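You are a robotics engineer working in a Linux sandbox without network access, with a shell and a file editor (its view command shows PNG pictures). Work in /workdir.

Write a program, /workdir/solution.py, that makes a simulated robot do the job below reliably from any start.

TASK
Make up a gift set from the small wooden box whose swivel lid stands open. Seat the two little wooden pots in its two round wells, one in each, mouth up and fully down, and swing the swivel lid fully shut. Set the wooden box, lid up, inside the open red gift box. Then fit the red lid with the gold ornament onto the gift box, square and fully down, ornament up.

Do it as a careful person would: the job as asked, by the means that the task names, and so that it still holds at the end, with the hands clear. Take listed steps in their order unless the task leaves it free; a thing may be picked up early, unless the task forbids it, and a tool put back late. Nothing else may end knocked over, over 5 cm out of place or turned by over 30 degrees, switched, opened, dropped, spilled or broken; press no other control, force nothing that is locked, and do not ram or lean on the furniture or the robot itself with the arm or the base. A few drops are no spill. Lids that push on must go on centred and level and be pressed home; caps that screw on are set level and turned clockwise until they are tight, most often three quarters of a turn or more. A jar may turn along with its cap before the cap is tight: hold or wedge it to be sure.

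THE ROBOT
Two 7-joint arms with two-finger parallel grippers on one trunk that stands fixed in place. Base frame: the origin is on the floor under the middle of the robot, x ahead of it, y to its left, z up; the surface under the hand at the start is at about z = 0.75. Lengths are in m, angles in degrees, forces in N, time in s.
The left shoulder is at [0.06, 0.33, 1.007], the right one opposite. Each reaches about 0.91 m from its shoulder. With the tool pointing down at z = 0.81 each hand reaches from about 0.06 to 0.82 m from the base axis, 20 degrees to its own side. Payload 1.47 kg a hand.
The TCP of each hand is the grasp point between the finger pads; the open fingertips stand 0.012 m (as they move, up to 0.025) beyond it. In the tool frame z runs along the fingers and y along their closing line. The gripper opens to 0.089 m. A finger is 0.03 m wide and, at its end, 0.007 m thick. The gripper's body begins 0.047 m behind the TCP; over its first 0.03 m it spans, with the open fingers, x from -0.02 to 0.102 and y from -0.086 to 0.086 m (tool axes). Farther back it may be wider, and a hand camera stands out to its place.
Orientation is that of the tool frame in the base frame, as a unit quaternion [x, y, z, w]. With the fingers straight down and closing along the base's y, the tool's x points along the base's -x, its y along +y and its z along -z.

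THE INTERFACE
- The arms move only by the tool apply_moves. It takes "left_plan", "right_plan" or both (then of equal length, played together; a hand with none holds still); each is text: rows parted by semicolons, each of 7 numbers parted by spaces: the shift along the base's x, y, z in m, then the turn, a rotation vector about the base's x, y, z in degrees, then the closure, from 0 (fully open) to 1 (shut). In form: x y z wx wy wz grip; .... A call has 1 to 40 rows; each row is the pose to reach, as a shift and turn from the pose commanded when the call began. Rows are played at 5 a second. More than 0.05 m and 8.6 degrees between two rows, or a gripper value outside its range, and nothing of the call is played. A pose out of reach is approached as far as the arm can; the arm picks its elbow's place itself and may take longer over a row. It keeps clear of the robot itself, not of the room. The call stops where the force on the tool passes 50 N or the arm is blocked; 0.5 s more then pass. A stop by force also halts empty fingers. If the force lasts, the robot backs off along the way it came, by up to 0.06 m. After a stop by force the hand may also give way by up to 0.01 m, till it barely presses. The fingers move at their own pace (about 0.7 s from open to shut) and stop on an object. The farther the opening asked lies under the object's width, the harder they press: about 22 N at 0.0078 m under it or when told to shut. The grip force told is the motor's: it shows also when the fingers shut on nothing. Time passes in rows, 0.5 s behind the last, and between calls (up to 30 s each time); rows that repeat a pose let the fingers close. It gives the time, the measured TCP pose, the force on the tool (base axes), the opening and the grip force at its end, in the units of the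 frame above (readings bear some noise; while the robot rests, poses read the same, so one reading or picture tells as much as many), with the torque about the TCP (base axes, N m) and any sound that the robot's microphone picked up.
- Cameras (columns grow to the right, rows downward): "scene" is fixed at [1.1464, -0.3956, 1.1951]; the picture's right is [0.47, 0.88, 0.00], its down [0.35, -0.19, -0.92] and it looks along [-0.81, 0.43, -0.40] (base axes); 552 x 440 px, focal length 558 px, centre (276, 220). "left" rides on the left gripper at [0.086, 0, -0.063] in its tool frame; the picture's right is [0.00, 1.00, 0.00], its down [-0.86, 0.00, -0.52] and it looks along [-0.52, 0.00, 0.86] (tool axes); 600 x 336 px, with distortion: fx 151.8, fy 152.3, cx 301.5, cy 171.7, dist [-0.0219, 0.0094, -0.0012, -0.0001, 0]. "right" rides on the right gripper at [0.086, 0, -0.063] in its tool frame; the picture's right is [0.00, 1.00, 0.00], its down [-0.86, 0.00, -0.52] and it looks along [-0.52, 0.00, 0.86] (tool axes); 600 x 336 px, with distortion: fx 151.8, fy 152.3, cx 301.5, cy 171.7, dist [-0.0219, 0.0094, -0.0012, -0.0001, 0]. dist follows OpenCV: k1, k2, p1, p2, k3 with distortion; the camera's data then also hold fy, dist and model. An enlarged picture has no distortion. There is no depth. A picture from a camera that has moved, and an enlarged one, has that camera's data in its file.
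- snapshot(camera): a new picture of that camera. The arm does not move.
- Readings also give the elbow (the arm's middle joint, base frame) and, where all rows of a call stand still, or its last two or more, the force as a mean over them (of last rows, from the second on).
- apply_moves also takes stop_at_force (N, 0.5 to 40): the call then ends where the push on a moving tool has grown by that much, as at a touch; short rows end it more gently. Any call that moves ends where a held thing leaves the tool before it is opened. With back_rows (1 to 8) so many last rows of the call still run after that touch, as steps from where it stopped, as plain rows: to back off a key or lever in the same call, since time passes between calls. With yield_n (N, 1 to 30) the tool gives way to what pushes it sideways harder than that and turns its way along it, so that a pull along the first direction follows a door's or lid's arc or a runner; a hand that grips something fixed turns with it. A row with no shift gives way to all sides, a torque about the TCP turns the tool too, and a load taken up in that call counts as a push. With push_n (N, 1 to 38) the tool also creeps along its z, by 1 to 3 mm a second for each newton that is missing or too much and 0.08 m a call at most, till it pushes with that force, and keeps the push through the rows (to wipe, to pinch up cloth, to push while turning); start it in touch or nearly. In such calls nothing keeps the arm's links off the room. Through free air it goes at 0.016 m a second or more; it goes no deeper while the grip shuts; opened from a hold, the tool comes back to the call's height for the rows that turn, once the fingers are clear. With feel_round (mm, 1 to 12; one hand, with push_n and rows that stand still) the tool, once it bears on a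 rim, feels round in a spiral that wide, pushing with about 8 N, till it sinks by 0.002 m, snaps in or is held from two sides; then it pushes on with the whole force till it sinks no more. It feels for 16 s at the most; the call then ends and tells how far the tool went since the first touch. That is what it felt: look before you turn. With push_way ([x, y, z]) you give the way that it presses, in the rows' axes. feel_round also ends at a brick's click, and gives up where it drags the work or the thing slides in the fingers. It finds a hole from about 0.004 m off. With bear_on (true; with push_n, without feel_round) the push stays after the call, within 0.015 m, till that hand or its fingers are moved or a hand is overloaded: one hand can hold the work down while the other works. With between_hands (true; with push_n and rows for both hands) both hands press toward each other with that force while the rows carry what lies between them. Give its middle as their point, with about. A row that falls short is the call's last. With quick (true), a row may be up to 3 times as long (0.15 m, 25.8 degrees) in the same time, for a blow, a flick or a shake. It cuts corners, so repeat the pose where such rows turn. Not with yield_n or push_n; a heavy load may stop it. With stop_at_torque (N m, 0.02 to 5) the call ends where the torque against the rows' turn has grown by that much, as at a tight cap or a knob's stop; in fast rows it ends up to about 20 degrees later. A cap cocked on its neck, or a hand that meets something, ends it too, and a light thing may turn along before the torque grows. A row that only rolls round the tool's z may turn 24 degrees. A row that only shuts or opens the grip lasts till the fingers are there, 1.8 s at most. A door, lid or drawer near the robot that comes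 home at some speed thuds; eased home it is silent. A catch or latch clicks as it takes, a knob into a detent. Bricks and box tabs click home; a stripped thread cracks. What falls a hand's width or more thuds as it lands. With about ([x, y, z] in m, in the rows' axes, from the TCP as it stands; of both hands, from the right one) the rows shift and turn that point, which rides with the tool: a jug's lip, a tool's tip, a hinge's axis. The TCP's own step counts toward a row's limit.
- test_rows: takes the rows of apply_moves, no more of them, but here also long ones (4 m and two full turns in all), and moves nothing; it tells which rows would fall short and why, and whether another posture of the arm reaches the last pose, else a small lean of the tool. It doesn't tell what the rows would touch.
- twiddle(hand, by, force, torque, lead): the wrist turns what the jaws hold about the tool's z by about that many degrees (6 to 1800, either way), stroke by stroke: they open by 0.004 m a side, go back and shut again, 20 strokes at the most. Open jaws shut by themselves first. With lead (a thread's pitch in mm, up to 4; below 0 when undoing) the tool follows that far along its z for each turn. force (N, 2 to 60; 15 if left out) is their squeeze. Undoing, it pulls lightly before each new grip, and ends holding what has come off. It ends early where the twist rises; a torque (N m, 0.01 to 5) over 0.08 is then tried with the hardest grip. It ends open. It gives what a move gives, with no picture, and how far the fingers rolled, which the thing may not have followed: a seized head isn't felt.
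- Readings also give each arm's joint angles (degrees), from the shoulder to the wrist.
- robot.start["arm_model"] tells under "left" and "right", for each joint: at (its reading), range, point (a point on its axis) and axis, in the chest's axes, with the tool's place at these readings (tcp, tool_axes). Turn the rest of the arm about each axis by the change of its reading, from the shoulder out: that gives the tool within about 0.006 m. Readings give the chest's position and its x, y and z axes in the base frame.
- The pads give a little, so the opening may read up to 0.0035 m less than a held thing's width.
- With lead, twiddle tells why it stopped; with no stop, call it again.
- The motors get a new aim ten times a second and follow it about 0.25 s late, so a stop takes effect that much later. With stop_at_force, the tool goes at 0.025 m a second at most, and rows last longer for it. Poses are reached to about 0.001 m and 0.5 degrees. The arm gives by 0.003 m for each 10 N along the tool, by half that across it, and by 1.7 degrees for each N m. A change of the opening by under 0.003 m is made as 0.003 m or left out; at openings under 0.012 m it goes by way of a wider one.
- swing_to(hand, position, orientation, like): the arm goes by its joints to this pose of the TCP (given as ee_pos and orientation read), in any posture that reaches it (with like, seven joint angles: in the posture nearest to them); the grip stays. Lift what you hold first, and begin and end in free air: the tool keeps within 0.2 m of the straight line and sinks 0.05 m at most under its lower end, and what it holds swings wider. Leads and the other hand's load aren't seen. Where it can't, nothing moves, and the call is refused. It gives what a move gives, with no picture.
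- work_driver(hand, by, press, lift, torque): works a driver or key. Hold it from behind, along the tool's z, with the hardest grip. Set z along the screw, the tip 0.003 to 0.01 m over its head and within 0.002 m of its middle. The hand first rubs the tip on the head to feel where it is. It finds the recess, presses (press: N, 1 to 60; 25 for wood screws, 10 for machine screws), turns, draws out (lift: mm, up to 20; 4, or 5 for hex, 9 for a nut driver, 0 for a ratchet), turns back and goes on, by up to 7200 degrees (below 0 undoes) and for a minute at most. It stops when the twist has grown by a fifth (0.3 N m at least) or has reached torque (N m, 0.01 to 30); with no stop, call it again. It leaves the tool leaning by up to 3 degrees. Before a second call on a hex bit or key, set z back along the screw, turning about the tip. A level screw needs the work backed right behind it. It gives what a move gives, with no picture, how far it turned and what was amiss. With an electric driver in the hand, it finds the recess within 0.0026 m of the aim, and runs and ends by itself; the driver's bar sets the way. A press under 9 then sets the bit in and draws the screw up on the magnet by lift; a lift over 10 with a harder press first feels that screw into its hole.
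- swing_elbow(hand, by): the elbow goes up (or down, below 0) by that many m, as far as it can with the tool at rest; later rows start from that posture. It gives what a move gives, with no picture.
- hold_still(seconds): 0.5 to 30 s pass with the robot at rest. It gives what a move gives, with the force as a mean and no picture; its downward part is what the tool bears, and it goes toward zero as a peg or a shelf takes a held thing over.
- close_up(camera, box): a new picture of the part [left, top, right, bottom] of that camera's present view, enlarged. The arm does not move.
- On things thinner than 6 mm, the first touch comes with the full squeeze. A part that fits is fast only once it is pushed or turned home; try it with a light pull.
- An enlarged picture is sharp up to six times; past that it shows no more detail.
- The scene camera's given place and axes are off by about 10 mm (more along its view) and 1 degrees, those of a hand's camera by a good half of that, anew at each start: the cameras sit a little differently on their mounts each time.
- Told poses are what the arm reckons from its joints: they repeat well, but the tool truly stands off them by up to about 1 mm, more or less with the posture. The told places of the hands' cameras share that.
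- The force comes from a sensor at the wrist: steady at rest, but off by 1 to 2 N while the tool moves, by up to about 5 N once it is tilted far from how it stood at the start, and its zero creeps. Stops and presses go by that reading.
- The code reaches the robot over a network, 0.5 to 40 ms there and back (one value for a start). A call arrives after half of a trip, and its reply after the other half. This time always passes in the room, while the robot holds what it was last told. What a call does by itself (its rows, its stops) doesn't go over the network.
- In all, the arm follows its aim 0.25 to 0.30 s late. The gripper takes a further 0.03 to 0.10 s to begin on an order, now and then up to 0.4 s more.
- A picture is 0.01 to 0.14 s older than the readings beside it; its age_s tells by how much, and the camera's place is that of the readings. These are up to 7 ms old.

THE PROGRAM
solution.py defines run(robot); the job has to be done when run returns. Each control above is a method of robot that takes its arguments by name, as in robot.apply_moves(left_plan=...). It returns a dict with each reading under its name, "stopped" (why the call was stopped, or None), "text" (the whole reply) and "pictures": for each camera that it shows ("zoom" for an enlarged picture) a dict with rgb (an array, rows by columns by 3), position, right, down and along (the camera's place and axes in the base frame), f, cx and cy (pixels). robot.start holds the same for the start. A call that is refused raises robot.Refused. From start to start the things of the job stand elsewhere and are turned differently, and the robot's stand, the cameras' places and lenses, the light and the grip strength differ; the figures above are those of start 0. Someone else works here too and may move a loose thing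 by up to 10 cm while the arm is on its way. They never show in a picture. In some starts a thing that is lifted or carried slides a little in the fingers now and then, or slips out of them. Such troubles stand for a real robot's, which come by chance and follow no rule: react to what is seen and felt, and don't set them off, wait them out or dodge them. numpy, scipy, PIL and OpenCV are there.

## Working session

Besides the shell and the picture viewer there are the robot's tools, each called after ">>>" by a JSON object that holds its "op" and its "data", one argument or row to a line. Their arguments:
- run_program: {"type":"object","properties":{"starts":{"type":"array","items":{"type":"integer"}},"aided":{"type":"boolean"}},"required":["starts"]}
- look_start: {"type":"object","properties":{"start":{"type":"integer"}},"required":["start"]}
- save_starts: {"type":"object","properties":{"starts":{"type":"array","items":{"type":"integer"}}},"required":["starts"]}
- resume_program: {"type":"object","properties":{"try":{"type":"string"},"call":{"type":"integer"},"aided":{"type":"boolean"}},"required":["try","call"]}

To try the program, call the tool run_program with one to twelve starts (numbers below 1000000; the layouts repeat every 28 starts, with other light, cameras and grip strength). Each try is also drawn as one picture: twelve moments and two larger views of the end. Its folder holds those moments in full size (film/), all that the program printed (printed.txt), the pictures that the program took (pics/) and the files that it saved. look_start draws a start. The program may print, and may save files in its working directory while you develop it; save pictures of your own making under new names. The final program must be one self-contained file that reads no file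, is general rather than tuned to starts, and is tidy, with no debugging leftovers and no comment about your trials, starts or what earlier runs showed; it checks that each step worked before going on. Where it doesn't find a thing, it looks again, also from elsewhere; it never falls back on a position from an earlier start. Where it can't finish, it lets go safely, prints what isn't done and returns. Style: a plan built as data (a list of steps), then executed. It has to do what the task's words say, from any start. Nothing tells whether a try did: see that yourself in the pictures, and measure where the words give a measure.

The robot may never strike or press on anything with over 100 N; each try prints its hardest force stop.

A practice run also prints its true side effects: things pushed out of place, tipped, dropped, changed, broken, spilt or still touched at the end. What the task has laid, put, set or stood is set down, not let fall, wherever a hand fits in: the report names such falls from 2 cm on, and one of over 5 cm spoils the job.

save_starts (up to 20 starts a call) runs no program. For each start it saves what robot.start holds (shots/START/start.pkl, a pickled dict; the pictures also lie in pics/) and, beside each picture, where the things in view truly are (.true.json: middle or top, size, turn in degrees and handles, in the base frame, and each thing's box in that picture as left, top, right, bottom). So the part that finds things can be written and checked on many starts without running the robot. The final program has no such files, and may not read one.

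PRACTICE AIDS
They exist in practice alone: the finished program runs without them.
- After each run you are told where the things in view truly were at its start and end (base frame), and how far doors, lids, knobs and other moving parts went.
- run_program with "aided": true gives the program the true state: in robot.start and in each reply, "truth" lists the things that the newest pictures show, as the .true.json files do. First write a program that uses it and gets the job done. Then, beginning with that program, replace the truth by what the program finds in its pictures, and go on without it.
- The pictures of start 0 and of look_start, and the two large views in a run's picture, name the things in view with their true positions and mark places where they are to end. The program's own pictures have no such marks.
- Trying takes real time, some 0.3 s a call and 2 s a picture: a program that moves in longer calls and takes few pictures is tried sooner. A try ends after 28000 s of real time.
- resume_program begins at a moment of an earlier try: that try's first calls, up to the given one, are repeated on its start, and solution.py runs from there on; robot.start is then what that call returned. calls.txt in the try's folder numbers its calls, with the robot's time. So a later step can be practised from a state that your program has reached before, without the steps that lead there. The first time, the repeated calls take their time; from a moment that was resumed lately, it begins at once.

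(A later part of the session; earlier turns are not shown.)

View /workdir/dev/m.png

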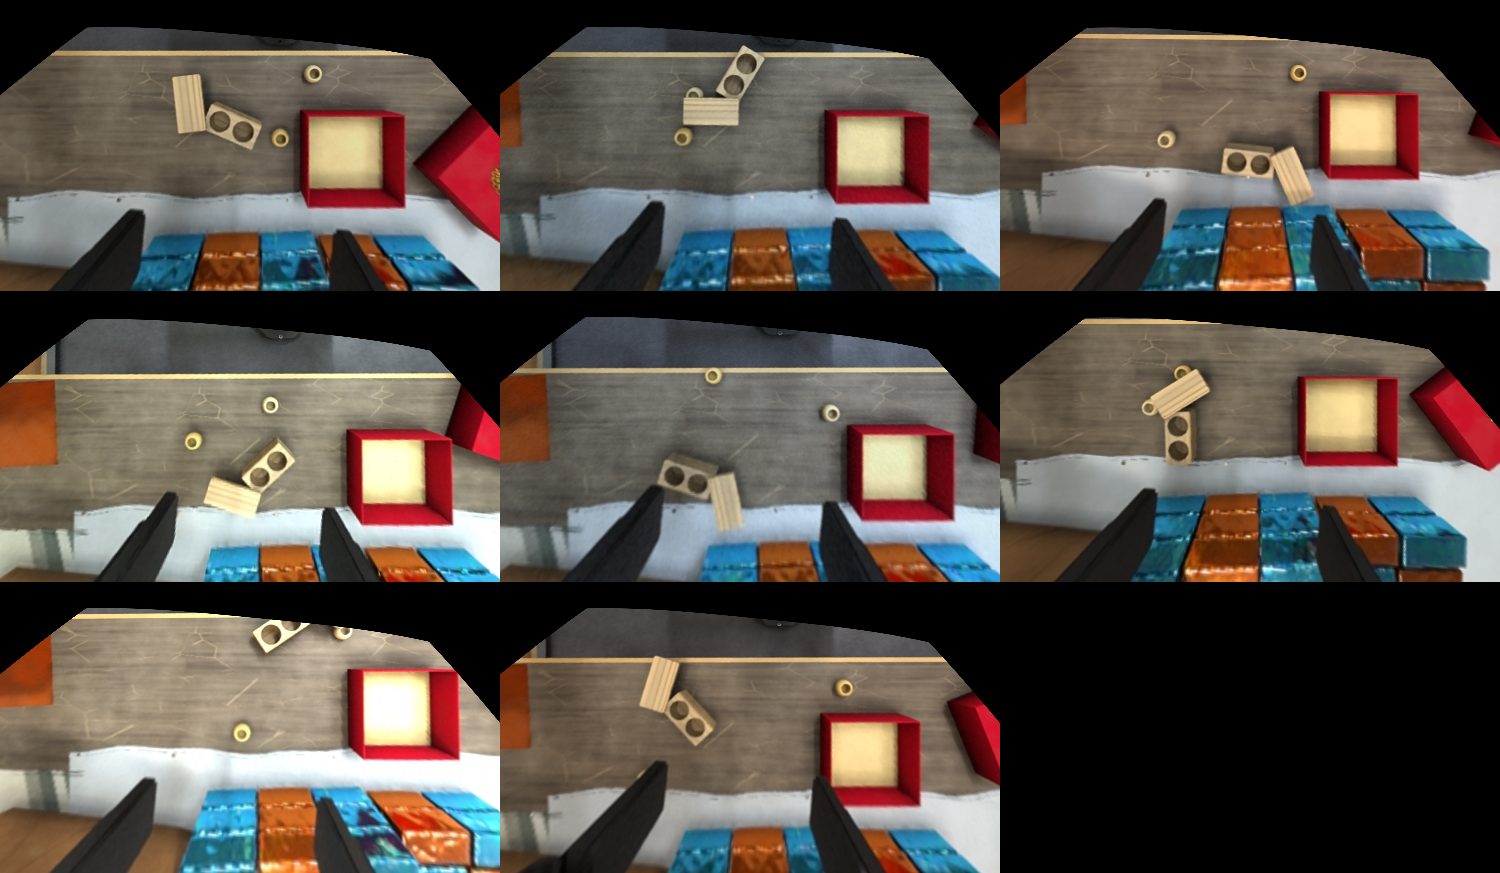

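```bash
cd /workdir; cat > dev/p1_head.py <<'E'
"""Makes up a gift set: two pots into the wooden box, its swivel lid shut, the
wooden box into the red gift box, and the red lid on top.

The hand cameras are calibrated on the gift box, and each thing is located by
fitting its outline to the edges in a picture just before it is handled.
Lengths are in m, angles in degrees, forces in N.
"""
from collections import namedtuple
from itertools import product

import cv2
import numpy as np
from scipy.spatial.transform import Rotation

# ---------------------------------------------------------------- the things
TABLE = 0.75
POT_RADIUS, POT_HEIGHT, POT_BULGE, POT_MOUTH = 0.0165, 0.017, 0.0065, 0.0095
CASE = np.array([0.099, 0.048, 0.026])          # the wooden box without its lid
SWIVEL = np.array([0.099, 0.048, 0.0076])       # its swivel lid
PIN = np.array([-0.0452, -0.0198])              # the lid's pin, from the box's middle
WELLS, WELL_RADIUS, WELL_FLOOR = (-0.0228, 0.0228), 0.019, 0.0025
GIFT = np.array([0.165, 0.157, 0.040])          # the red gift box
GIFT_WALL, GIFT_FLOOR = 0.003, 0.004
COVER = np.array([0.173, 0.165, 0.037])         # the red lid
COVER_SHEET, ORNAMENT_RADIUS = 0.003, 0.032
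KNOB_WIDTH, KNOB_HEIGHT = 0.024, 0.0175

# ----------------------------------------------------------------- the robot
OPENING = 0.0888
SHOULDER = {"left": np.array([0.06, 0.33, 1.007]), "right": np.array([0.06, -0.33, 1.007])}
SIDE = {"left": 1, "right": -1}
UP = np.array([0.0, 0.0, 1.0])


class Trouble(Exception):
    """A step did not go as it should have."""


# ------------------------------------------------------------------ geometry
def wrap(angle, period=360.0):
    return (angle + period / 2) % period - period / 2


def heading(angle):
    return np.array([np.cos(np.radians(angle)), np.sin(np.radians(angle))])


def about_z(angle):
    c, s = heading(angle)
    return np.array([[c, -s, 0.0], [s, c, 0.0], [0.0, 0.0, 1.0]])


def turn(vector):
    return cv2.Rodrigues(np.radians(np.asarray(vector, float)))[0]


def turn_vector(matrix):
    return Rotation.from_matrix(matrix).as_rotvec(degrees=True)


def yaw_of(axes):
    """The turn about the vertical of a thing or of a downward tool."""
    return np.degrees(np.arctan2(-axes[0, 1], axes[1, 1]))


def downward(yaw):
    """Tool axes with the fingers straight down; at yaw 0 they close along y."""
    return about_z(yaw) @ np.diag([-1.0, 1.0, -1.0])


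def unit(vectors):
    return vectors / np.maximum(np.linalg.norm(vectors, axis=-1, keepdims=True), 1e-12)


def distance(a, b):
    return float(np.hypot(a[0] - b[0], a[1] - b[1]))


def circle(count):
    angles = np.arange(count) * 2 * np.pi / count
    return np.stack([np.cos(angles), np.sin(angles), 0 * angles], 1)


def fingertip(width):
    """How far the fingertips stand beyond the TCP: they swing on links."""
    return np.sqrt(0.055 ** 2 - (0.0355 - (OPENING - width) / 2) ** 2) - 0.030


class Block(namedtuple("Block", "centre axes half")):
    """A cuboid."""

    def local(self, points):
        return (points - self.centre) @ self.axes

    def world(self, points):
        return self.centre + np.asarray(points) @ self.axes.T

    def grown(self, by):
        return self._replace(half=self.half + by)

    def gap(self, points):
        """Signed distance of points from the surface."""
        excess = np.abs(self.local(points)) - self.half
        return np.linalg.norm(np.maximum(excess, 0), axis=-1) + np.minimum(excess.max(-1), 0)

    def hides(self, eye, points):
        start = self.local(eye)
        way = self.local(points) - start + 1e-12
        a, b = (-self.half - start) / way, (self.half - start) / way
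        enter, leave = np.minimum(a, b).max(-1), np.maximum(a, b).min(-1)
        return (enter < leave) & (enter < 1) & (leave > 0)

    def skin(self, pitch):
        """Points spread over the surface."""
        ticks = [np.linspace(-1, 1, int(2 * h / pitch) + 2) for h in self.half]
        grid = np.array(list(product(*ticks)))
        return self.world(grid[np.abs(grid).max(1) == 1] * self.half)


def hand_blocks(position, axes, width):
    """The gripper as cuboids: pads, fingers and links, then its body and camera."""
    tip, half = fingertip(width), width / 2
    finger = [((-0.015, half, tip - 0.042), (0.015, half + 0.007, tip)),
              ((-0.011, half, tip - 0.065), (0.011, half + 0.017, tip - 0.013)),
              ((-0.018, half, -0.070), (0.018, half + 0.045, tip - 0.055))]
    spans = [np.array(span) * (1, side, 1) for span in finger for side in (1, -1)]
    spans += [np.array([(-0.040, -0.062, -0.160), (0.040, 0.062, -0.052)]),
              np.array([(-0.062, -0.025, -0.150), (-0.040, 0.025, -0.080)]),
              np.array([(0.070, -0.025, -0.100), (0.112, 0.025, -0.047)])]
    return [Block(position + axes @ s.mean(0), axes, np.abs(s[1] - s[0]) / 2) for s in spans]


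E
cat > dev/p2_vision.py <<'E'
# ------------------------------------------------------------------ pictures
class View:
    """A picture from a hand camera, with the correction of that camera's mount."""

    def __init__(self, picture, mount, screens=()):
        self.picture, self.mount, self.screens = picture, mount, list(screens)
        self.rgb = cv2.GaussianBlur(np.asarray(picture["rgb"], np.float32), (0, 0), 0.8)
        self.eye, self.axes = self.pose(mount)

    def pose(self, mount):
        axes = np.stack([self.picture[k] for k in ("right", "down", "along")], 1)
        return self.picture["position"] + axes @ mount[:3], axes @ turn(mount[3:])

    def project(self, points, mount=None):
        eye, axes = (self.eye, self.axes) if mount is None else self.pose(mount)
        lens, seen = self.picture, (points - eye) @ axes
        depth = np.maximum(seen[..., 2], 1e-3)
        x, y = seen[..., 0] / depth, seen[..., 1] / depth
        if "dist" in lens:
            k1, k2, p1, p2, k3 = lens["dist"]
            r = np.minimum(x * x + y * y, 9.0)
            gain = 1 + r * (k1 + r * (k2 + r * k3))
            x, y = (x * gain + 2 * p1 * x * y + p2 * (r + 2 * x * x),
                    y * gain + p1 * (r + 2 * y * y) + 2 * p2 * x * y)
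        return np.stack([lens["cx"] + lens["f"] * x,
                         lens["cy"] + lens.get("fy", lens["f"]) * y], -1) - 0.5

    def scale(self, points):
        """Pixels to a metre at these points."""
        return self.picture["f"] / np.maximum((points - self.eye) @ self.axes[:, 2], 0.02)

    def shows(self, points, screens=()):
        pixels = self.project(points)
        shown = np.all((pixels > 2) & (pixels < np.array(self.rgb.shape[1::-1]) - 3), -1)
        for block in [*self.screens, *screens]:
            shown &= ~block.hides(self.eye, points)
        return shown

    def sample(self, pixels):
        where = np.clip(pixels, -1, 2000).astype(np.float32).reshape(len(pixels), -1, 2)
        colours = cv2.remap(self.rgb, where, None, cv2.INTER_LINEAR,
                            borderMode=cv2.BORDER_REPLICATE)
        return colours.reshape(*pixels.shape[:-1], 3)

    def colours(self, points, screens=()):
        """The colours at those of the points that are in sight."""
        return self.sample(self.project(points))[self.shows(points, screens)]


def is_red(rgb):
    return (rgb[..., 0] > 2.2 * rgb[..., 1] + 12) & (rgb[..., 2] > 0.7 * rgb[..., 1] - 4)


def is_blue(rgb):
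    return rgb[..., 2] > 1.7 * rgb[..., 0] + 25


# Colour mixes in which a thing is brighter than what lies round it.
WOOD_TONES = np.array([[0.5, 0.5, 0.0], [0.0, 1.5, -1.5]])
RED_TONES = np.array([[1.0, -1.0, 0.0]])


# -------------------------------------------------------------------- shapes
# Points on a thing's edges, each edge's direction, the way from its bright side
# to its dark one, and whether the edge can be seen from the eye.
Outline = namedtuple("Outline", "points along outward shown")


def joined(*outlines):
    return Outline(*(np.concatenate(part) for part in zip(*outlines)))


def _cube_edges():
    rows = []
    for axis, count in ((0, 24), (1, 16), (2, 3)):
        along, one, other = np.roll(np.eye(3), -axis, 0)
        for a, b, t in product((1, -1), (1, -1), np.linspace(-1, 1, count + 2)[1:-1]):
            rows.append((a * one + b * other + t * along, along, a * one, b * other))
    return np.array(rows).transpose(1, 0, 2)


CUBE_EDGES = _cube_edges()


def block_outline(block, eye, screen=None):
    """The silhouette of a cuboid."""
    spots, along, one, other = CUBE_EDGES
    sight = block.local(eye) - spots * block.half
    shown = ((sight * one).sum(1) > 0) != ((sight * other).sum(1) > 0)
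    points = block.world(spots * block.half)
    if screen is not None:
        shown &= ~screen.hides(eye, eye + 2 * (points - eye))
    return Outline(points, along @ block.axes.T, (one + other) @ block.axes.T, shown)


def hole_outline(centre, radius, count):
    ring = circle(count)
    return Outline(centre + radius * ring, np.cross(UP, ring), -ring, np.ones(count, bool))


def top_edges(size):
    """Points and outward normals round the top of a cuboid of that size."""
    spots, _, one, other = CUBE_EDGES
    on_top = spots[:, 2] == 1
    return (spots * size / 2)[on_top, :2], (one + other)[on_top, :2]


class Pot:
    """A pot; its pose is the x, y and z of its middle."""
    tones, steps = WOOD_TONES, np.array([1e-3] * 3)

    @staticmethod
    def blocks(pose):
        half = np.array([0.94 * POT_RADIUS, 0.42 * POT_RADIUS, POT_HEIGHT / 2])
        return [Block(pose, about_z(angle), half) for angle in (0, 45, 90, 135)]

    @staticmethod
    def outline(pose, eye):
        sight = unit(pose - eye)
        across = unit(np.cross(sight, [1.0, 0.0, 0.01]))
        frame = np.stack([across, np.cross(sight, across), sight])
        ring = circle(48) @ frame
        normal = unit(ring - sight * 0.9 * POT_RADIUS / np.linalg.norm(pose - eye))
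        bulge = np.array([POT_BULGE, POT_BULGE, POT_HEIGHT / 2])
        points = (POT_RADIUS - POT_BULGE) * unit(normal * (1, 1, 0)) + bulge * unit(normal * bulge)
        return Outline(pose + points, np.cross(sight, ring), ring, np.ones(48, bool))


class Mouth(Pot):
    """The mouth of an upright pot."""

    @staticmethod
    def outline(pose, eye):
        return hole_outline(pose + UP * (POT_HEIGHT / 2 - 0.0005), POT_MOUTH, 32)


class Case:
    """The wooden box; its pose is x, y and z of its foot, its yaw and the lid's angle."""
    tones, steps = WOOD_TONES, np.array([1e-3] * 3 + [1.0] * 2)

    @staticmethod
    def pin(pose):
        return pose[:2] + about_z(pose[3])[:2, :2] @ PIN

    @staticmethod
    def well(pose, index):
        return np.array([*(pose[:2] + WELLS[index] * heading(pose[3])), pose[2] + CASE[2]])

    @staticmethod
    def blocks(pose):
        lid_axes = about_z(pose[3] + pose[4])
        lid_centre = [*(Case.pin(pose) - lid_axes[:2, :2] @ PIN), pose[2] + CASE[2] + SWIVEL[2] / 2]
        return [Block(pose[:3] + UP * CASE[2] / 2, about_z(pose[3]), CASE / 2),
                Block(np.array(lid_centre), lid_axes, SWIVEL / 2)]

    @staticmethod
    def outline(pose, eye):
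        body, lid = Case.blocks(pose)
        wells = joined(*(hole_outline(Case.well(pose, i), WELL_RADIUS, 40) for i in (0, 1)))
        wells = wells._replace(shown=~lid.grown(0.001).hides(eye, wells.points))
        return joined(block_outline(body, eye, lid.grown(-0.0002)),
                      block_outline(lid, eye, body.grown(-0.0002)), wells)


class Gift:
    """The gift box; its pose is x, y and z of its top, its yaw and its tilts about x and y."""
    size, tones, steps = GIFT, RED_TONES, np.array([1e-3] * 3 + [0.5] * 3)
    red_on_top = False

    @classmethod
    def blocks(cls, pose):
        axes = turn([pose[4], pose[5], 0]) @ about_z(pose[3])
        return [Block(pose[:3] - axes[:, 2] * cls.size[2] / 2, axes, cls.size / 2)]

    @classmethod
    def outline(cls, pose, eye):
        return block_outline(cls.blocks(pose)[0], eye)


class Cover(Gift):
    """The red lid."""
    size, red_on_top = COVER, True


# ------------------------------------------------------------------- fitting
# share: of the edge points in sight, those that the picture bears out; count: their number.
Fit = namedtuple("Fit", "pose share count mount")
Match = namedtuple("Match", "index pixels normals weight sought")


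def match_edges(view, shape, pose, reach, screens):
    """Seeks each edge point of the shape across its edge, up to reach away."""
    edge = shape.outline(pose, view.eye)
    index = np.flatnonzero(edge.shown & view.shows(edge.points, screens))
    if not len(index):
        return Match(index, np.zeros((0, 2)), np.zeros((0, 2)), np.zeros(0), 0)
    points = edge.points[index]
    pixels = view.project(points)
    along = unit(view.project(points + 1e-4 * edge.along[index]) - pixels)
    normals = along[:, ::-1] * (1, -1)
    outward = view.project(points + 1e-4 * edge.outward[index]) - pixels
    normals *= np.sign((normals * outward).sum(1, keepdims=True))
    span = np.maximum(reach * view.scale(points), 2.5)[:, None]
    offsets = np.arange(-np.ceil(span.max()) - 2, np.ceil(span.max()) + 3)
    line = pixels[:, None] + offsets[:, None] * normals[:, None]
    tone = sum(view.sample(line + k * along[:, None]) for k in (-1.5, 0, 1.5)) / 3 @ shape.tones.T
    fall, offsets = (tone[:, :-2] - tone[:, 2:]).max(2) / 2, offsets[2:-2]
    before, here, after = fall[:, :-2], fall[:, 1:-1], fall[:, 2:]
    peak = (here >= before) & (here > after) & (here > 2.0) & (np.abs(offsets) <= span)
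    merit = peak * np.sqrt(np.abs(here)) * np.exp(-0.7 * (offsets / span) ** 2)
    best = np.arange(len(index)), merit.argmax(1)
    bend = np.minimum(before[best] - 2 * here[best] + after[best], -1e-6)
    shift = offsets[best[1]] + 0.5 * (before[best] - after[best]) / bend
    found = peak[best]
    return Match(index[found], (pixels + shift[:, None] * normals)[found], normals[found],
                 np.minimum(here[best] / 10, 1)[found], len(index))


def fit(views, shape, pose, free, reach=0.004, screens=(), calibrate=False):
    """Fits the free parts of a pose, and on demand the camera's mount, to the pictures."""
    size = len(pose)
    state = np.concatenate([pose, views[0].mount])
    free = [*free, *(range(size, size + 6) if calibrate else ())]
    steps = np.diag([*shape.steps, *[1e-3] * 3, *[0.2] * 3])[free]

    def misses(state):
        return np.concatenate([
            ((view.project(shape.outline(state[:size], view.eye).points[m.index], state[size:])
              - m.pixels) * m.normals).sum(1) for view, m in zip(views, matches)])

    for span in np.geomspace(reach, 0.0012, 3 + int(reach / 0.003)):
        for view in views:
            view.eye, view.axes = view.pose(state[size:])
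        matches = [match_edges(view, shape, state[:size], span, screens) for view in views]
        weight = np.concatenate([m.weight for m in matches])
        if len(weight) < 8:
            return Fit(np.array(pose), 0.0, 0, views[0].mount)
        scale = np.mean([view.scale(state[:3]) for view in views])
        miss = misses(state)
        slope = np.stack([(misses(state + 0.1 * step) - miss) / 0.1 for step in steps], 1)
        change = np.zeros(len(free))
        for spread in np.geomspace(0.6, 0.2, 6) * max(span * scale, 3.0):
            trust = weight / (1 + ((miss + slope @ change) / spread) ** 2) ** 2
            change = -np.linalg.solve((slope.T * trust) @ slope + 0.01 * np.eye(len(free)),
                                      (slope.T * trust) @ miss)
        state = state + change @ steps
    count = int((np.abs(misses(state)) < max(0.9, 0.0006 * scale)).sum())
    return Fit(state[:size], count / sum(m.sought for m in matches), count, state[size:])


E
cat > dev/t2.py <<'E'
import pickle,sys,time
exec(open('dev/p1_head.py').read()+open('dev/p2_vision.py').read())
np.set_printoptions(precision=2,suppress=True,linewidth=160)
def load(s,run='010'):
    L=pickle.load(open(f'runs/{run}_start{s}/log.pkl','rb')); out=[]; last=L[0][1]
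    for t,r in L[1:]:
        if t=='move': last=r; continue
        p=list(r['pictures'].values())[0]
        h=min(SIDE,key=lambda h:np.linalg.norm(p['position']-last[h+'_ee_pos']))
        sc=[b.grown(0.005) for b in hand_blocks(np.array(last[h+'_ee_pos']),Rotation.from_quat(last[h+'_orientation']).as_matrix(),last[h+'_width'])[:6]]
        out.append((t,h,p,sc))
    T={}
    for t in L[0][1]['truth']:
        if 'centre' in t: T.setdefault(t['name'],[]).append(t)
    return out,T
def draw(view,shape,pose,screens=(),k=1,img=None):
    if img is None: img=cv2.resize(np.ascontiguousarray(view.picture['rgb']),None,fx=k,fy=k,interpolation=cv2.INTER_CUBIC)
    e=shape.outline(pose,view.eye); ok=e.shown&view.shows(e.points,screens)
    for p in (view.project(e.points[ok])+.5)*k-.5: cv2.circle(img,tuple(np.round(p).astype(int).tolist()),k//2,(0,255,0),-1)
    return img
STARTS=[0,1,4,6,9,13,19,26]
if __name__=='__main__':
  M={}
  for s in STARTS:
    D,T=load(s); B=np.array([*T['red gift box'][0]['centre'][:2],0.79,90,0,0])
    for h in SIDE:
        V=[View(p,np.zeros(6),sc) for t,_,p,sc in D if t=='cal_'+h]
        t0=time.time(); f=fit(V,Gift,B+[0.003,-0.003,0,1,0,0],[0,1,3],0.016,calibrate=True); M[s,h]=f.mount
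        print(s,h[0],(f.pose-B)[[0,1,3]]*[1e3,1e3,1],'%.2f'%f.share,f.mount*[1e3,1e3,1e3,1,1,1],'%.1fs'%(time.time()-t0))
        R={}
        for v in V:
            v.mount=f.mount
            m=match_edges(v,Gift,f.pose,0.002,()); P=Gift.outline(f.pose,v.eye).points[m.index]
            r=((m.pixels-v.project(P))*m.normals).sum(1)/v.scale(P)*1e3
            for k,z in (('top',1),('bot',-1),('vert',0)): R.setdefault(k,[]).extend(r[np.trunc(CUBE_EDGES[0][m.index,2])==z])
        E=np.array([(fit([v],Gift,f.pose,[0,1,3]).pose-f.pose)[[0,1,3]]*[1e3,1e3,1] for v in V])
        print('     ',{k:round(float(np.median(r)),2) for k,r in R.items()},np.abs(E).max(0))
  pickle.dump(M,open('dev/mounts.pkl','wb'))
E
python3 dev/t2.py
```

```text
0 l [ 1.23 -0.78  0.17] 1.00 [ 1.87  3.12  5.39 -0.64  0.05 -0.34] 0.1s
      {'top': 0.04, 'bot': -0.21, 'vert': -0.09} [0.25 0.24 0.07]
0 r [-0.34  0.68  0.14] 0.92 [ 0.66 -1.57 11.19  0.26  0.15 -0.03] 0.1s
      {'top': -0.01, 'bot': -0.89, 'vert': -0.8} [0.8  0.07 0.03]
1 l [-1.03 -0.27 -0.04] 0.95 [ 4.4  -3.87 -3.8   0.55 -0.39  0.15] 0.1s
      {'top': -0.0, 'bot': -0.59, 'vert': -0.43} [0.54 0.19 0.05]
1 r [-0.51  0.29 -0.  ] 1.00 [-3.9  -0.55  2.75 -0.06  0.15  0.13] 0.1s
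      {'top': 0.07, 'bot': -0.34, 'vert': -0.2} [0.28 0.33 0.04]
4 l [ 0.69 -1.01 -0.05] 0.93 [-4.39 -3.51  1.15  0.35 -0.42  0.54] 0.1s
      {'top': 0.01, 'bot': -0.63, 'vert': -0.54} [0.59 0.13 0.04]
4 r [ 0.92 -1.05 -0.06] 1.00 [ 0.7  -1.13 -9.32  0.89  0.35 -0.33] 0.1s
      {'top': 0.02, 'bot': -0.28, 'vert': 0.03} [0.27 0.51 0.06]
6 l [-0.23  2.39  0.2 ] 0.94 [-2.87 -2.47  5.57 -0.22  0.45  0.47] 0.1s
      {'top': -0.02, 'bot': -0.29, 'vert': -0.12} [0.52 0.24 0.06]
6 r [0.64 1.04 0.28] 0.95 [ -3.92  -2.65 -12.14   0.46  -0.15  -0.28] 0.1s
      {'top': 0.02, 'bot': -0.29, 'vert': -0.07} [0.42 0.28 0.1 ]
9 l [-0.38 -0.45  0.01] 1.00 [ 3.79  0.84 -2.11 -0.91 -0.12 -0.29] 0.1s
      {'top': 0.04, 'bot': -0.1, 'vert': 0.04} [0.23 0.29 0.05]
9 r [ 0.3   0.11 -0.18] 0.93 [-0.    0.35 -0.32 -0.2  -0.21  0.23] 0.1s
      {'top': 0.04, 'bot': -0.09, 'vert': 0.02} [0.29 0.29 0.07]
13 l [ 0.54  0.99 -0.03] 0.97 [ 2.9  -2.78 13.9  -0.56  0.45  0.  ] 0.1s
      {'top': 0.04, 'bot': -0.35, 'vert': -0.19} [0.28 0.23 0.13]
13 r [-0.2   0.02 -0.06] 1.00 [ 1.78 -0.42  1.32 -0.09  0.    0.09] 0.1s
      {'top': 0.01, 'bot': -0.35, 'vert': -0.27} [0.29 0.22 0.04]
19 l [-0.08  1.16 -0.14] 0.92 [ 4.65 -4.08 -4.37 -0.11  0.64  0.54] 0.1s
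      {'top': -0.01, 'bot': -0.11, 'vert': -0.38} [0.82 0.05 0.08]
19 r [ 0.3  -0.11 -0.05] 0.93 [ 4.78  0.67  0.22  0.35 -1.06 -0.29] 0.1s
      {'top': -0.01, 'bot': -0.05, 'vert': -0.12} [0.71 0.18 0.06]
26 l [1.64 0.09 0.02] 0.96 [ 1.8  -3.79  3.66  0.21 -0.09 -0.06] 0.1s
      {'top': 0.06, 'bot': -0.25, 'vert': -0.11} [0.16 0.63 0.05]
26 r [ 0.53  0.42 -0.09] 0.97 [ 1.73  6.4  -4.94 -0.34 -0.07  0.16] 0.1s
      {'top': 0.04, 'bot': -0.33, 'vert': -0.13} [0.47 0.1  0.08]
```

```bash
cd /workdir; cat > dev/t3.py <<'E'
import sys; sys.path.insert(0,'dev')
import t2; from t2 import *
from scipy.optimize import least_squares
M=pickle.load(open('dev/mounts.pkl','rb'))
def outl(pose,eye,size,r):
    ax=turn([pose[4],pose[5],0])@about_z(pose[3]); b=Block(pose[:3]-ax[:,2]*size[2]/2,ax,size/2-r)
    o=block_outline(b,eye); n=unit(np.cross(o.along,o.points-eye)); n*=np.sign((n*o.outward).sum(1,keepdims=True))
    return o.points+r*n
sets=[]
for s in STARTS:
    D,T=load(s); B=np.array([*T['red gift box'][0]['centre'][:2],0.79,90,0,0])
    for h in SIDE:
        V=[View(p,M[s,h],sc) for t,_,p,sc in D if t=='cal_'+h]
        f=fit(V,Gift,B,[0,1,3],0.004,calibrate=True)
        ms=[]
        for v in V:
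            m=match_edges(v,Gift,f.pose,0.0015,()); k=CUBE_EDGES[0][m.index,2]==1
            ms.append(Match(m.index[k],m.pixels[k],m.normals[k],m.weight[k],0))
        sets.append((s,h,B,f,V,ms))
def solve(size,r,verbose=False):
    tot=[];E=[]
    for s,h,B,f,V,ms in sets:
        def res(q):
            pose=B.copy(); pose[[0,1,3]]+=q[:3]*[1e-3,1e-3,1]; mt=q[3:]*[1e-3,1e-3,1e-3,1,1,1]
            return np.concatenate([((v.project(outl(pose,v.eye,size,r)[m.index],mt)-m.pixels)*m.normals).sum(1) for v,m in zip(V,ms)])
        o=least_squares(res,np.r_[0,0,0,f.mount*[1e3,1e3,1e3,1,1,1]],loss='soft_l1',f_scale=0.3)
        tot.append(np.mean(np.abs(o.fun))); E.append(o.x)
        if verbose: print(s,h,o.x,'%.3f'%tot[-1], np.sqrt(np.diag(np.linalg.inv(o.jac.T@o.jac)))[:6])
    E=np.array(E); print(size*1e3,r,'%.4f'%np.mean(tot),E[:,:3].mean(0),E[:,:3].std(0))
solve(GIFT,0,True)
for r in (0,0.0007,0.0014):
  for d in (-0.0006,0,0.0006): solve(GIFT+[d,d,0],r)
solve(GIFT+[0.0003,-0.0003,0],0.0007);solve(GIFT+[-0.0003,0.0003,0],0.0007)
E
python3 dev/t3.py
```

```text
0 left [ 1.01 -0.76  0.07  2.27  3.73  5.69 -0.51 -0.04 -0.26] 0.123 [0.11 0.09 0.1  0.36 0.45 0.17]
0 right [-0.36  0.68  0.14  0.65 -1.53 11.2   0.27  0.15 -0.03] 0.124 [0.07 0.09 0.09 0.3  0.39 0.12]
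1 left [-1.03 -0.24  0.06  4.22 -3.46 -3.7   0.62 -0.33  0.07] 0.136 [0.08 0.1  0.11 0.41 0.54 0.13]
1 right [-0.91  0.19  0.12 -4.54  0.49  3.27  0.17  0.28  0.01] 0.097 [0.1  0.09 0.1  0.34 0.42 0.15]
4 left [ 0.65 -1.02 -0.06 -4.25 -3.35  1.19  0.39 -0.44  0.54] 0.136 [0.07 0.09 0.09 0.35 0.43 0.12]
4 right [ 0.9  -1.06 -0.15  0.67 -0.67 -9.2   0.98  0.32 -0.25] 0.162 [0.08 0.1  0.12 0.43 0.55 0.15]
6 left [-0.41  2.51  0.24 -2.72 -1.56  5.87 -0.04  0.44  0.4 ] 0.245 [0.13 0.12 0.13 0.44 0.56 0.18]
6 right [  0.22   0.77   0.27  -4.62  -1.85 -11.62   0.59  -0.03  -0.23] 0.149 [0.17 0.18 0.15 0.44 0.39 0.2 ]
9 left [-0.45 -0.44 -0.03  3.83  0.82 -2.08 -0.92 -0.14 -0.25] 0.168 [0.11 0.1  0.11 0.39 0.52 0.17]
9 right [ 0.06 -0.32 -0.39 -0.17  1.08  0.15 -0.11 -0.22  0.46] 0.223 [0.21 0.19 0.15 0.45 0.4  0.2 ]
13 left [ 0.51  1.05 -0.04  3.04 -2.56 14.   -0.52  0.44 -0.01] 0.199 [0.09 0.09 0.1  0.33 0.42 0.13]
13 right [-0.26 -0.03 -0.08  1.68 -0.13  1.41 -0.03  0.01  0.12] 0.140 [0.07 0.09 0.09 0.34 0.41 0.13]
19 left [-0.07  1.14 -0.08  4.4  -3.65 -4.28 -0.02  0.7   0.52] 0.168 [0.08 0.1  0.12 0.47 0.64 0.16]
19 right [ 0.3  -0.13 -0.1   4.77  1.07  0.34  0.43 -1.07 -0.22] 0.183 [0.12 0.1  0.13 0.43 0.53 0.17]
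26 left [ 1.27  0.29 -0.1   2.27 -2.81  4.06  0.41 -0.17  0.05] 0.145 [0.11 0.1  0.12 0.41 0.45 0.15]
26 right [ 0.17  0.31  0.01  1.26  7.44 -4.51 -0.14  0.02  0.11] 0.155 [0.15 0.12 0.12 0.47 0.46 0.18]
[165. 157.  40.] 0 0.1595 [ 0.1   0.18 -0.01] [0.64 0.88 0.16]
[164.4 156.4  40. ] 0 0.1933 [-0.08  0.16 -0.01] [0.64 0.89 0.15]
[165. 157.  40.] 0 0.1595 [ 0.1   0.18 -0.01] [0.64 0.88 0.16]
[165.6 157.6  40. ] 0 0.1954 [ 0.28  0.21 -0.01] [0.65 0.89 0.19]
[164.4 156.4  40. ] 0.0007 0.1979 [-0.11  0.16 -0.01] [0.64 0.89 0.16]
[165. 157.  40.] 0.0007 0.1572 [ 0.07  0.18 -0.01] [0.64 0.89 0.15]
[165.6 157.6  40. ] 0.0007 0.1856 [ 0.25  0.2  -0.01] [0.64 0.89 0.19]
[164.4 156.4  40. ] 0.0014 0.2044 [-0.13  0.16 -0.01] [0.64 0.89 0.16]
[165. 157.  40.] 0.0014 0.1573 [ 0.05  0.18 -0.  ] [0.64 0.89 0.15]
[165.6 157.6  40. ] 0.0014 0.1779 [ 0.22  0.2  -0.01] [0.64 0.89 0.18]
[165.3 156.7  40. ] 0.0007 0.2280 [0.13 0.19 0.  ] [0.64 0.88 0.16]
[164.7 157.3  40. ] 0.0007 0.2198 [ 0.02  0.16 -0.02] [0.64 0.88 0.16]
```

```bash
cd /workdir; python3 - <<'E'
s=open('dev/p2_vision.py').read()
s=s.replace("""# to its dark one, and whether the edge can be seen from the eye.
Outline = namedtuple("Outline", "points along outward shown")""","""# to its dark one, and how much it counts (0 where it cannot be seen).
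Outline = namedtuple("Outline", "points along outward weight")""")
s=s.replace('''    """The silhouette of a cuboid."""''','''    """The silhouette of a cuboid; its lower edges lie in shade and count little."""''')
s=s.replace("(one + other) @ block.axes.T, shown)","(one + other) @ block.axes.T,\n                   shown * np.where(spots[:, 2] == 1, 1.0, 0.03))")
s=s.replace("np.ones(count, bool)","np.ones(count)").replace("np.ones(48, bool)","np.ones(48)")
s=s.replace("wells._replace(shown=~lid.grown(0.001).hides(eye, wells.points))","wells._replace(weight=1.0 - lid.grown(0.001).hides(eye, wells.points))")
s=s.replace("np.flatnonzero(edge.shown & view","np.flatnonzero((edge.weight > 0) & view")
s=s.replace("np.minimum(here[best] / 10, 1)[found]","(edge.weight[index] * np.minimum(here[best] / 10, 1))[found]")
open('dev/p2_vision.py','w').write(s)
s=open('dev/t2.py').read()
s=s.replace("e.shown&","(e.weight>0)&").replace("+open('dev/p2_vision.py').read()","+open('dev/p2_vision.py').read()+open('dev/p3_search.py').read()")
open('dev/t2.py','w').write(s)
E
cat > dev/p3_search.py <<'E'
# ----------------------------------------------------------------- searching
WORK_AREA = np.array([[0.28, -0.70], [0.86, 0.62]])


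def around(place, radius):
    return np.array([place[:2] - radius, place[:2] + radius])


def plan_view(view, area, height, pitch):
    """A grid on a level plane, the colours seen there and which of them are in sight."""
    x, y = np.meshgrid(*(np.arange(lo, hi, pitch) for lo, hi in area.T), indexing="ij")
    grid = np.stack([x, y, np.full_like(x, height)], -1)
    return grid, view.sample(view.project(grid)), view.shows(grid)


def sweep(view, area, height, tones, edges, yaws, count, pitch=0.002):
    """The places and yaws at which a flat outline best lies on the picture's edges."""
    grid, rgb, shown = plan_view(view, area, height, pitch)
    tone = cv2.GaussianBlur(rgb @ tones.sum(0).astype(np.float32), (0, 0), 0.7)
    fall = -np.array(np.gradient(tone))
    fall *= shown / (np.hypot(*fall) + 8)
    half = int(np.linalg.norm(edges[0], axis=1).max() / pitch) + 2
    best, best_yaw = np.full(tone.shape, -1.0), np.zeros(tone.shape)
    for yaw in yaws:
        points, normals = (part @ about_z(yaw)[:2, :2].T for part in edges)
        kernel = np.zeros((2 * half + 1, 2 * half + 1, 2), np.float32)
        np.add.at(kernel, tuple(np.round(points / pitch).astype(int).T + half), normals)
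        score = sum(cv2.filter2D(fall[i], -1, kernel[..., i], borderType=cv2.BORDER_CONSTANT)
                    for i in (0, 1)) / len(points)
        best_yaw[score > best] = yaw
        best = np.maximum(best, score)
    peaks = []
    while len(peaks) < count and best.max() > 0.1:
        cell = np.unravel_index(best.argmax(), best.shape)
        peaks.append((grid[cell], best_yaw[cell]))
        best[np.linalg.norm(grid - grid[cell], axis=-1) < 5 * pitch] = -1
    return peaks


def glance(view, shape, pose):
    """A quick measure of how well an outline lies on the picture's edges."""
    edge = shape.outline(pose, view.eye)
    inner, outer = (view.sample(view.project(edge.points + by * edge.outward * (1, 1, 0)))
                    for by in (-0.003, 0.003))
    fall = (inner - outer) @ shape.tones.sum(0)
    return float((edge.weight * fall / (np.abs(fall) + 20)).sum())


def merit(found):
    return found.count * found.share ** 2


def red_share(view, points, screens=()):
    colours = view.colours(points, screens)
    return is_red(colours).mean() if len(colours) > 3 else np.nan


def looks_wooden(view, points, screens=()):
    colours = view.colours(points, screens)
    if len(colours) < 4:
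        return False
    red, green, blue = np.median(colours, 0)
    return green > 60 and 0.85 * green < red < 1.45 * green and blue < 1.02 * green


def fit_red(view, shape, guess, reach, screens=()):
    """The gift box or the red lid near a guess, or None."""
    found = fit([view], shape, guess, [0, 1, 3], reach, screens)
    block = shape.blocks(found.pose)[0]
    if shape.red_on_top:
        right_kind = red_share(view, block.world((circle(24) * 0.7 + UP) * block.half), screens) > 0.9
    else:
        face = np.array(list(product(np.linspace(-0.9, 0.9, 9), np.linspace(-0.9, 0.9, 9), [1])))
        right_kind = red_share(view, block.world(face * block.half), screens) < 0.78
    return found if right_kind and found.share > 0.65 and found.count >= 20 else None


def search_red(view, shape, area, screens=()):
    peaks = sweep(view, area, TABLE + shape.size[2], RED_TONES, top_edges(shape.size),
                  range(0, 180, 3), 8, pitch=0.004)
    fits = [fit_red(view, shape, np.array([*place, yaw + quarter, 0, 0]), 0.010, screens)
            for place, yaw in peaks for quarter in (0, 90)]
    return max(filter(None, fits), key=merit, default=None)


def fit_case(view, guess, reach, screens=()):
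    """The wooden box near a guess, or None."""
    found = fit([view], Case, guess, [0, 1, 3, 4], reach, screens)
    lid = Case.blocks(found.pose)[1]
    wooden = looks_wooden(view, lid.world((circle(16) * 0.7 + UP) * lid.half), screens)
    good = found.share > 0.6 and found.count >= 50 and -5 < found.pose[4] < 140
    return found if good and (wooden or found.count > 100) else None


def search_case(view, area, screens=(), foot=TABLE):
    ring = circle(40)[:, :2]
    points, normals = top_edges(CASE)
    body = (np.vstack([points, *(ring * WELL_RADIUS + (x, 0) for x in WELLS)]),
            np.vstack([normals, -ring, -ring]))
    yaws, angles, guesses = range(0, 180, 5), range(0, 136, 3), []
    for place, yaw in sweep(view, area, foot + CASE[2], WOOD_TONES, body, yaws, 3):
        guesses.append([np.array([*place[:2], foot, yaw + half, angle])
                        for half, angle in product((0, 180), angles)])
    for place, yaw in sweep(view, area, foot + CASE[2] + SWIVEL[2], WOOD_TONES,
                            top_edges(SWIVEL), yaws, 3):
        guesses.append([])
        for half, angle in product((0, 180), angles):
            arms = (about_z(yaw + half) - about_z(yaw + half - angle))[:2, :2] @ PIN
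            guesses[-1].append(np.array([*(place[:2] + arms), foot, yaw + half - angle, angle]))
    fits = [fit_case(view, max(group, key=lambda pose: glance(view, Case, pose)), 0.006, screens)
            for group in guesses]
    return max(filter(None, fits), key=merit, default=None)


def fit_pot(view, guess, reach, screens=()):
    """A pot near a guess, or None."""
    found = fit([view], Pot, guess, [0, 1], reach, screens)
    rim = found.pose + circle(16) * 0.75 * POT_RADIUS + UP * 0.45 * POT_HEIGHT
    good = found.share > 0.7 and found.count >= 14
    return found if good and looks_wooden(view, rim, screens) else None


def search_pots(view, area, screens=(), foot=TABLE):
    ring = circle(48)[:, :2]
    middle = foot + POT_HEIGHT / 2
    peaks = (sweep(view, area, middle, WOOD_TONES, (ring * POT_RADIUS, ring), [0], 10)
             + sweep(view, area, foot + POT_HEIGHT, WOOD_TONES, (ring * POT_MOUTH, -ring), [0], 6))
    fits = [fit_pot(view, np.array([*place[:2], middle]), 0.005, screens) for place, _ in peaks]
    pots = []
    for found in sorted(filter(None, fits), key=merit, reverse=True):
        if all(distance(found.pose, other.pose) > 1.5 * POT_RADIUS for other in pots):
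            pots.append(found)
    return pots


E
cat > dev/t4.py <<'E'
import sys; sys.path.insert(0,'dev')
from t2 import *
M=pickle.load(open('dev/mounts.pkl','rb'))
ims=[];ims2=[]
for s in STARTS:
    D,T=load(s); print('==',s)
    B=np.array([*T['red gift box'][0]['centre'][:2],0.79,90,0,0]); L=np.array([*T['red gift box lid'][0]['centre'][:2],0.787,T['red gift box lid'][0]['yaw'],0,0])
    C=np.array([*T['filled wooden box'][0]['centre'][:2],0.75,T['filled wooden box'][0]['yaw'],120]); P=[np.array([*t['centre'][:2],0.7585]) for t in T['wooden pot']]
    scr=[b.grown(0.002) for b in Gift.blocks(B)+Cover.blocks(L)]
    def e(f,t,per=180): return 'None' if f is None else '(%.1f %.1f %.1f|%.2f %d)'%(*(f.pose-t)[:2]*1e3,wrap(f.pose[3]-t[3],per) if len(t)>3 else 0,f.share,f.count)
    for t,h,p,sc in D:
        v=View(p,M[s,h],sc); t0=time.time()
        if t=='survey' and h=='right':
            c=search_case(v,WORK_AREA,scr); ps=search_pots(v,WORK_AREA,scr+[b.grown(0.002) for b in Case.blocks(C)])
            print('G',e(search_red(v,Gift,WORK_AREA),B),'L',e(search_red(v,Cover,WORK_AREA),L),'C',e(c,C,360),c and round(c.pose[4]),'P',*[e(f,min(P,key=lambda q:distance(q,f.pose))) for f in ps],'%.0fs'%(time.time()-t0))
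        if t=='pot':
            q=min(P,key=lambda q:np.linalg.norm(v.project(q)-(300,166))); s2=scr+[b.grown(0.002) for b in Case.blocks(C)]
            f=fit([v],Pot,q+[0.002,-0.002,0],[0,1],0.005,s2); m=fit([v],Mouth,f.pose,[0,1],0.002,s2); print('   pot',e(f,q),e(m,f.pose),end='')
            ims.append(draw(v,Mouth,f.pose,s2,img=draw(v,Pot,f.pose,s2))[66:266,200:400])
        if t=='box':
            f=fit_case(v,C+[0.002,-0.002,0,2,-2],0.006,scr); print('   box',e(f,C,360),f and f.pose[4].round(1))
            if f: ims2.append(draw(v,Case,f.pose,scr)[:,100:500])
cv2.imwrite('dev/m.png',np.vstack([np.hstack(ims[:8]),np.hstack(ims[8:]),np.hstack(ims2[:4])])[...,::-1])
E
python3 dev/t4.py
```

```text
== 0
G (-0.6 1.5 0.2|0.69 59) L (2.8 5.9 -0.1|0.91 64) C (0.8 1.1 0.6|0.78 143) 119 P (0.1 0.3 0.0|0.94 45) 4s
G None L (0.6 7.8 -0.8|0.91 49) C (0.2 0.9 0.7|0.89 210) 119 P (1.1 2.3 0.0|1.00 48) (-0.8 2.0 0.0|0.90 43) 4s
G None L None C (0.1 2.4 0.5|0.86 189) 120 P (0.5 3.9 0.0|0.71 34) 4s
   pot (0.1 0.3 0.0|1.00 48) (-0.3 -0.0 0.0|1.00 32)   pot (0.5 0.3 0.0|1.00 48) (-0.3 0.0 0.0|1.00 32)   box (0.0 0.6 0.6|0.71 162) 118.6
== 1
G (-1.5 0.2 -0.1|0.67 58) L (-0.1 3.9 0.3|0.71 61) C (-2.2 -1.7 2.6|0.70 70) 117 P (-0.3 -2.8 0.0|0.73 35) 4s
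G None L None C (-0.7 0.4 -0.1|0.99 230) 119 P (1.1 -1.9 0.0|1.00 48) (-0.1 -0.9 0.0|0.96 25) 4s
G None L None C (-0.7 1.4 -0.6|0.78 98) 120 P (0.1 1.7 0.0|1.00 31) (0.8 1.1 0.0|0.81 39) 4s
   pot (0.1 0.3 0.0|1.00 31) (-0.4 0.2 0.0|1.00 20)   pot (0.1 0.3 0.0|1.00 48) (-0.3 0.2 0.0|0.94 30)   box (-0.2 0.3 -0.1|0.78 185) 118.9
== 4
G (1.1 -1.7 -0.2|1.00 86) L (2.8 2.0 -0.6|0.81 70) C (0.8 -2.5 -0.2|0.83 173) 120 P (0.6 -2.0 0.0|0.85 41) (1.0 -6.1 0.0|0.72 23) 4s
G (0.1 -0.8 -0.1|0.76 65) L None C (0.8 -1.3 0.0|0.93 210) 119 P (1.9 -3.5 0.0|1.00 48) (0.2 -0.4 0.0|0.83 40) 4s
G None L None C (0.2 -1.0 0.2|0.74 177) 118 P (1.3 -0.9 0.0|0.85 41) 4s
   pot (1.0 -1.5 0.0|1.00 48) (-0.3 0.2 0.0|0.94 30)   pot (1.3 -0.6 0.0|1.00 48) (-0.3 -0.0 0.0|1.00 32)   box (0.6 -1.0 0.1|0.81 183) 119.0
== 6
G (-0.2 0.5 0.5|0.73 62) L (-1.1 2.5 0.6|0.76 61) C (2.2 0.5 0.1|0.83 198) 119 P (2.1 -1.7 0.0|1.00 48) (4.1 -3.9 0.0|0.73 35) 4s
G (-1.4 2.2 0.1|0.70 59) L None C (1.0 1.5 0.1|0.86 205) 118 P (0.6 1.3 0.0|1.00 48) (3.0 -0.9 0.0|1.00 48) 4s
G None L None C (-0.6 1.6 -0.2|0.75 178) 119 P (1.3 1.6 0.0|0.85 41) (-0.8 1.3 0.0|0.75 36) 4s
   pot (1.2 0.3 0.0|1.00 48) (-0.3 0.0 0.0|1.00 32)   pot (0.8 0.3 0.0|1.00 48) (-0.3 0.1 0.0|1.00 32)   box (0.4 1.2 0.1|0.79 184) 118.8
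== 9
G (-0.8 -0.6 -0.1|0.71 61) L (0.7 3.2 -0.2|0.72 53) C (-0.9 -2.9 0.3|0.82 167) 121 P (-0.2 -0.3 0.0|1.00 48) 4s
G None L None C (0.7 -1.3 1.6|0.91 168) 119 P (-1.4 -0.1 0.0|0.85 41) 4s
G None L None C (0.8 -0.2 0.9|0.78 185) 119 P 4s
   pot (0.0 0.4 0.0|1.00 48) (-0.3 0.0 0.0|1.00 32)   pot (0.5 -0.2 0.0|1.00 48) (-0.5 0.1 0.0|1.00 32)   box (-0.1 0.2 0.5|0.89 203) 119.4
== 13
G (-0.2 0.4 0.0|1.00 86) L None C None None P 4s
G (-0.4 1.0 -0.2|0.81 70) L (-0.3 -1.8 -89.9|0.79 33) C (-0.2 0.0 -0.9|0.80 185) 120 P (-0.2 -0.4 0.0|1.00 24) (0.1 -1.0 0.0|0.96 25) 4s
G None L None C (0.3 0.2 -0.2|0.86 191) 119 P (0.3 1.1 0.0|1.00 31) (0.4 0.7 0.0|0.83 40) 4s
   pot (0.1 -0.6 0.0|1.00 32) (-0.3 0.2 0.0|0.91 29)   pot (0.1 -0.5 0.0|1.00 34) (-0.2 0.3 0.0|0.96 26)   box (-0.2 -0.0 -0.5|0.76 164) 119.1
== 19
G (-0.4 -0.4 -0.0|0.97 83) L (0.8 0.6 -0.5|0.71 58) C None None P (1.9 -4.1 0.0|0.96 46) (-0.6 -0.6 0.0|1.00 32) 4s
G None L None C (0.0 1.5 -0.4|0.89 56) 0 P (3.4 -0.3 0.0|1.00 48) (1.1 0.9 0.0|0.89 25) 4s
G None L None C None None P (1.4 1.0 0.0|0.77 37) 4s
   pot (0.7 0.1 0.0|1.00 30) (-0.2 -0.0 0.0|1.00 26)   pot (0.8 -0.4 0.0|1.00 48) (-0.2 0.2 0.0|1.00 32)   box (0.5 -0.3 -0.1|0.84 163) 119.3
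== 26
G (0.6 1.1 0.2|0.70 52) L None C None None P (0.5 0.5 0.0|1.00 48) 3s
G (2.1 2.1 0.0|0.76 51) L (3.8 6.9 0.1|1.00 36) C (1.2 -0.6 -0.8|0.86 203) 119 P 4s
G None L None C (0.7 0.5 -0.3|0.96 213) 119 P (5.4 0.2 0.0|1.00 48) 4s
   pot (0.3 0.2 0.0|1.00 48) (-0.3 0.2 0.0|1.00 32)   pot (0.2 -0.0 0.0|1.00 48) (-0.4 -0.0 0.0|1.00 32)   box (0.3 0.3 -0.3|0.81 182) 118.7
```

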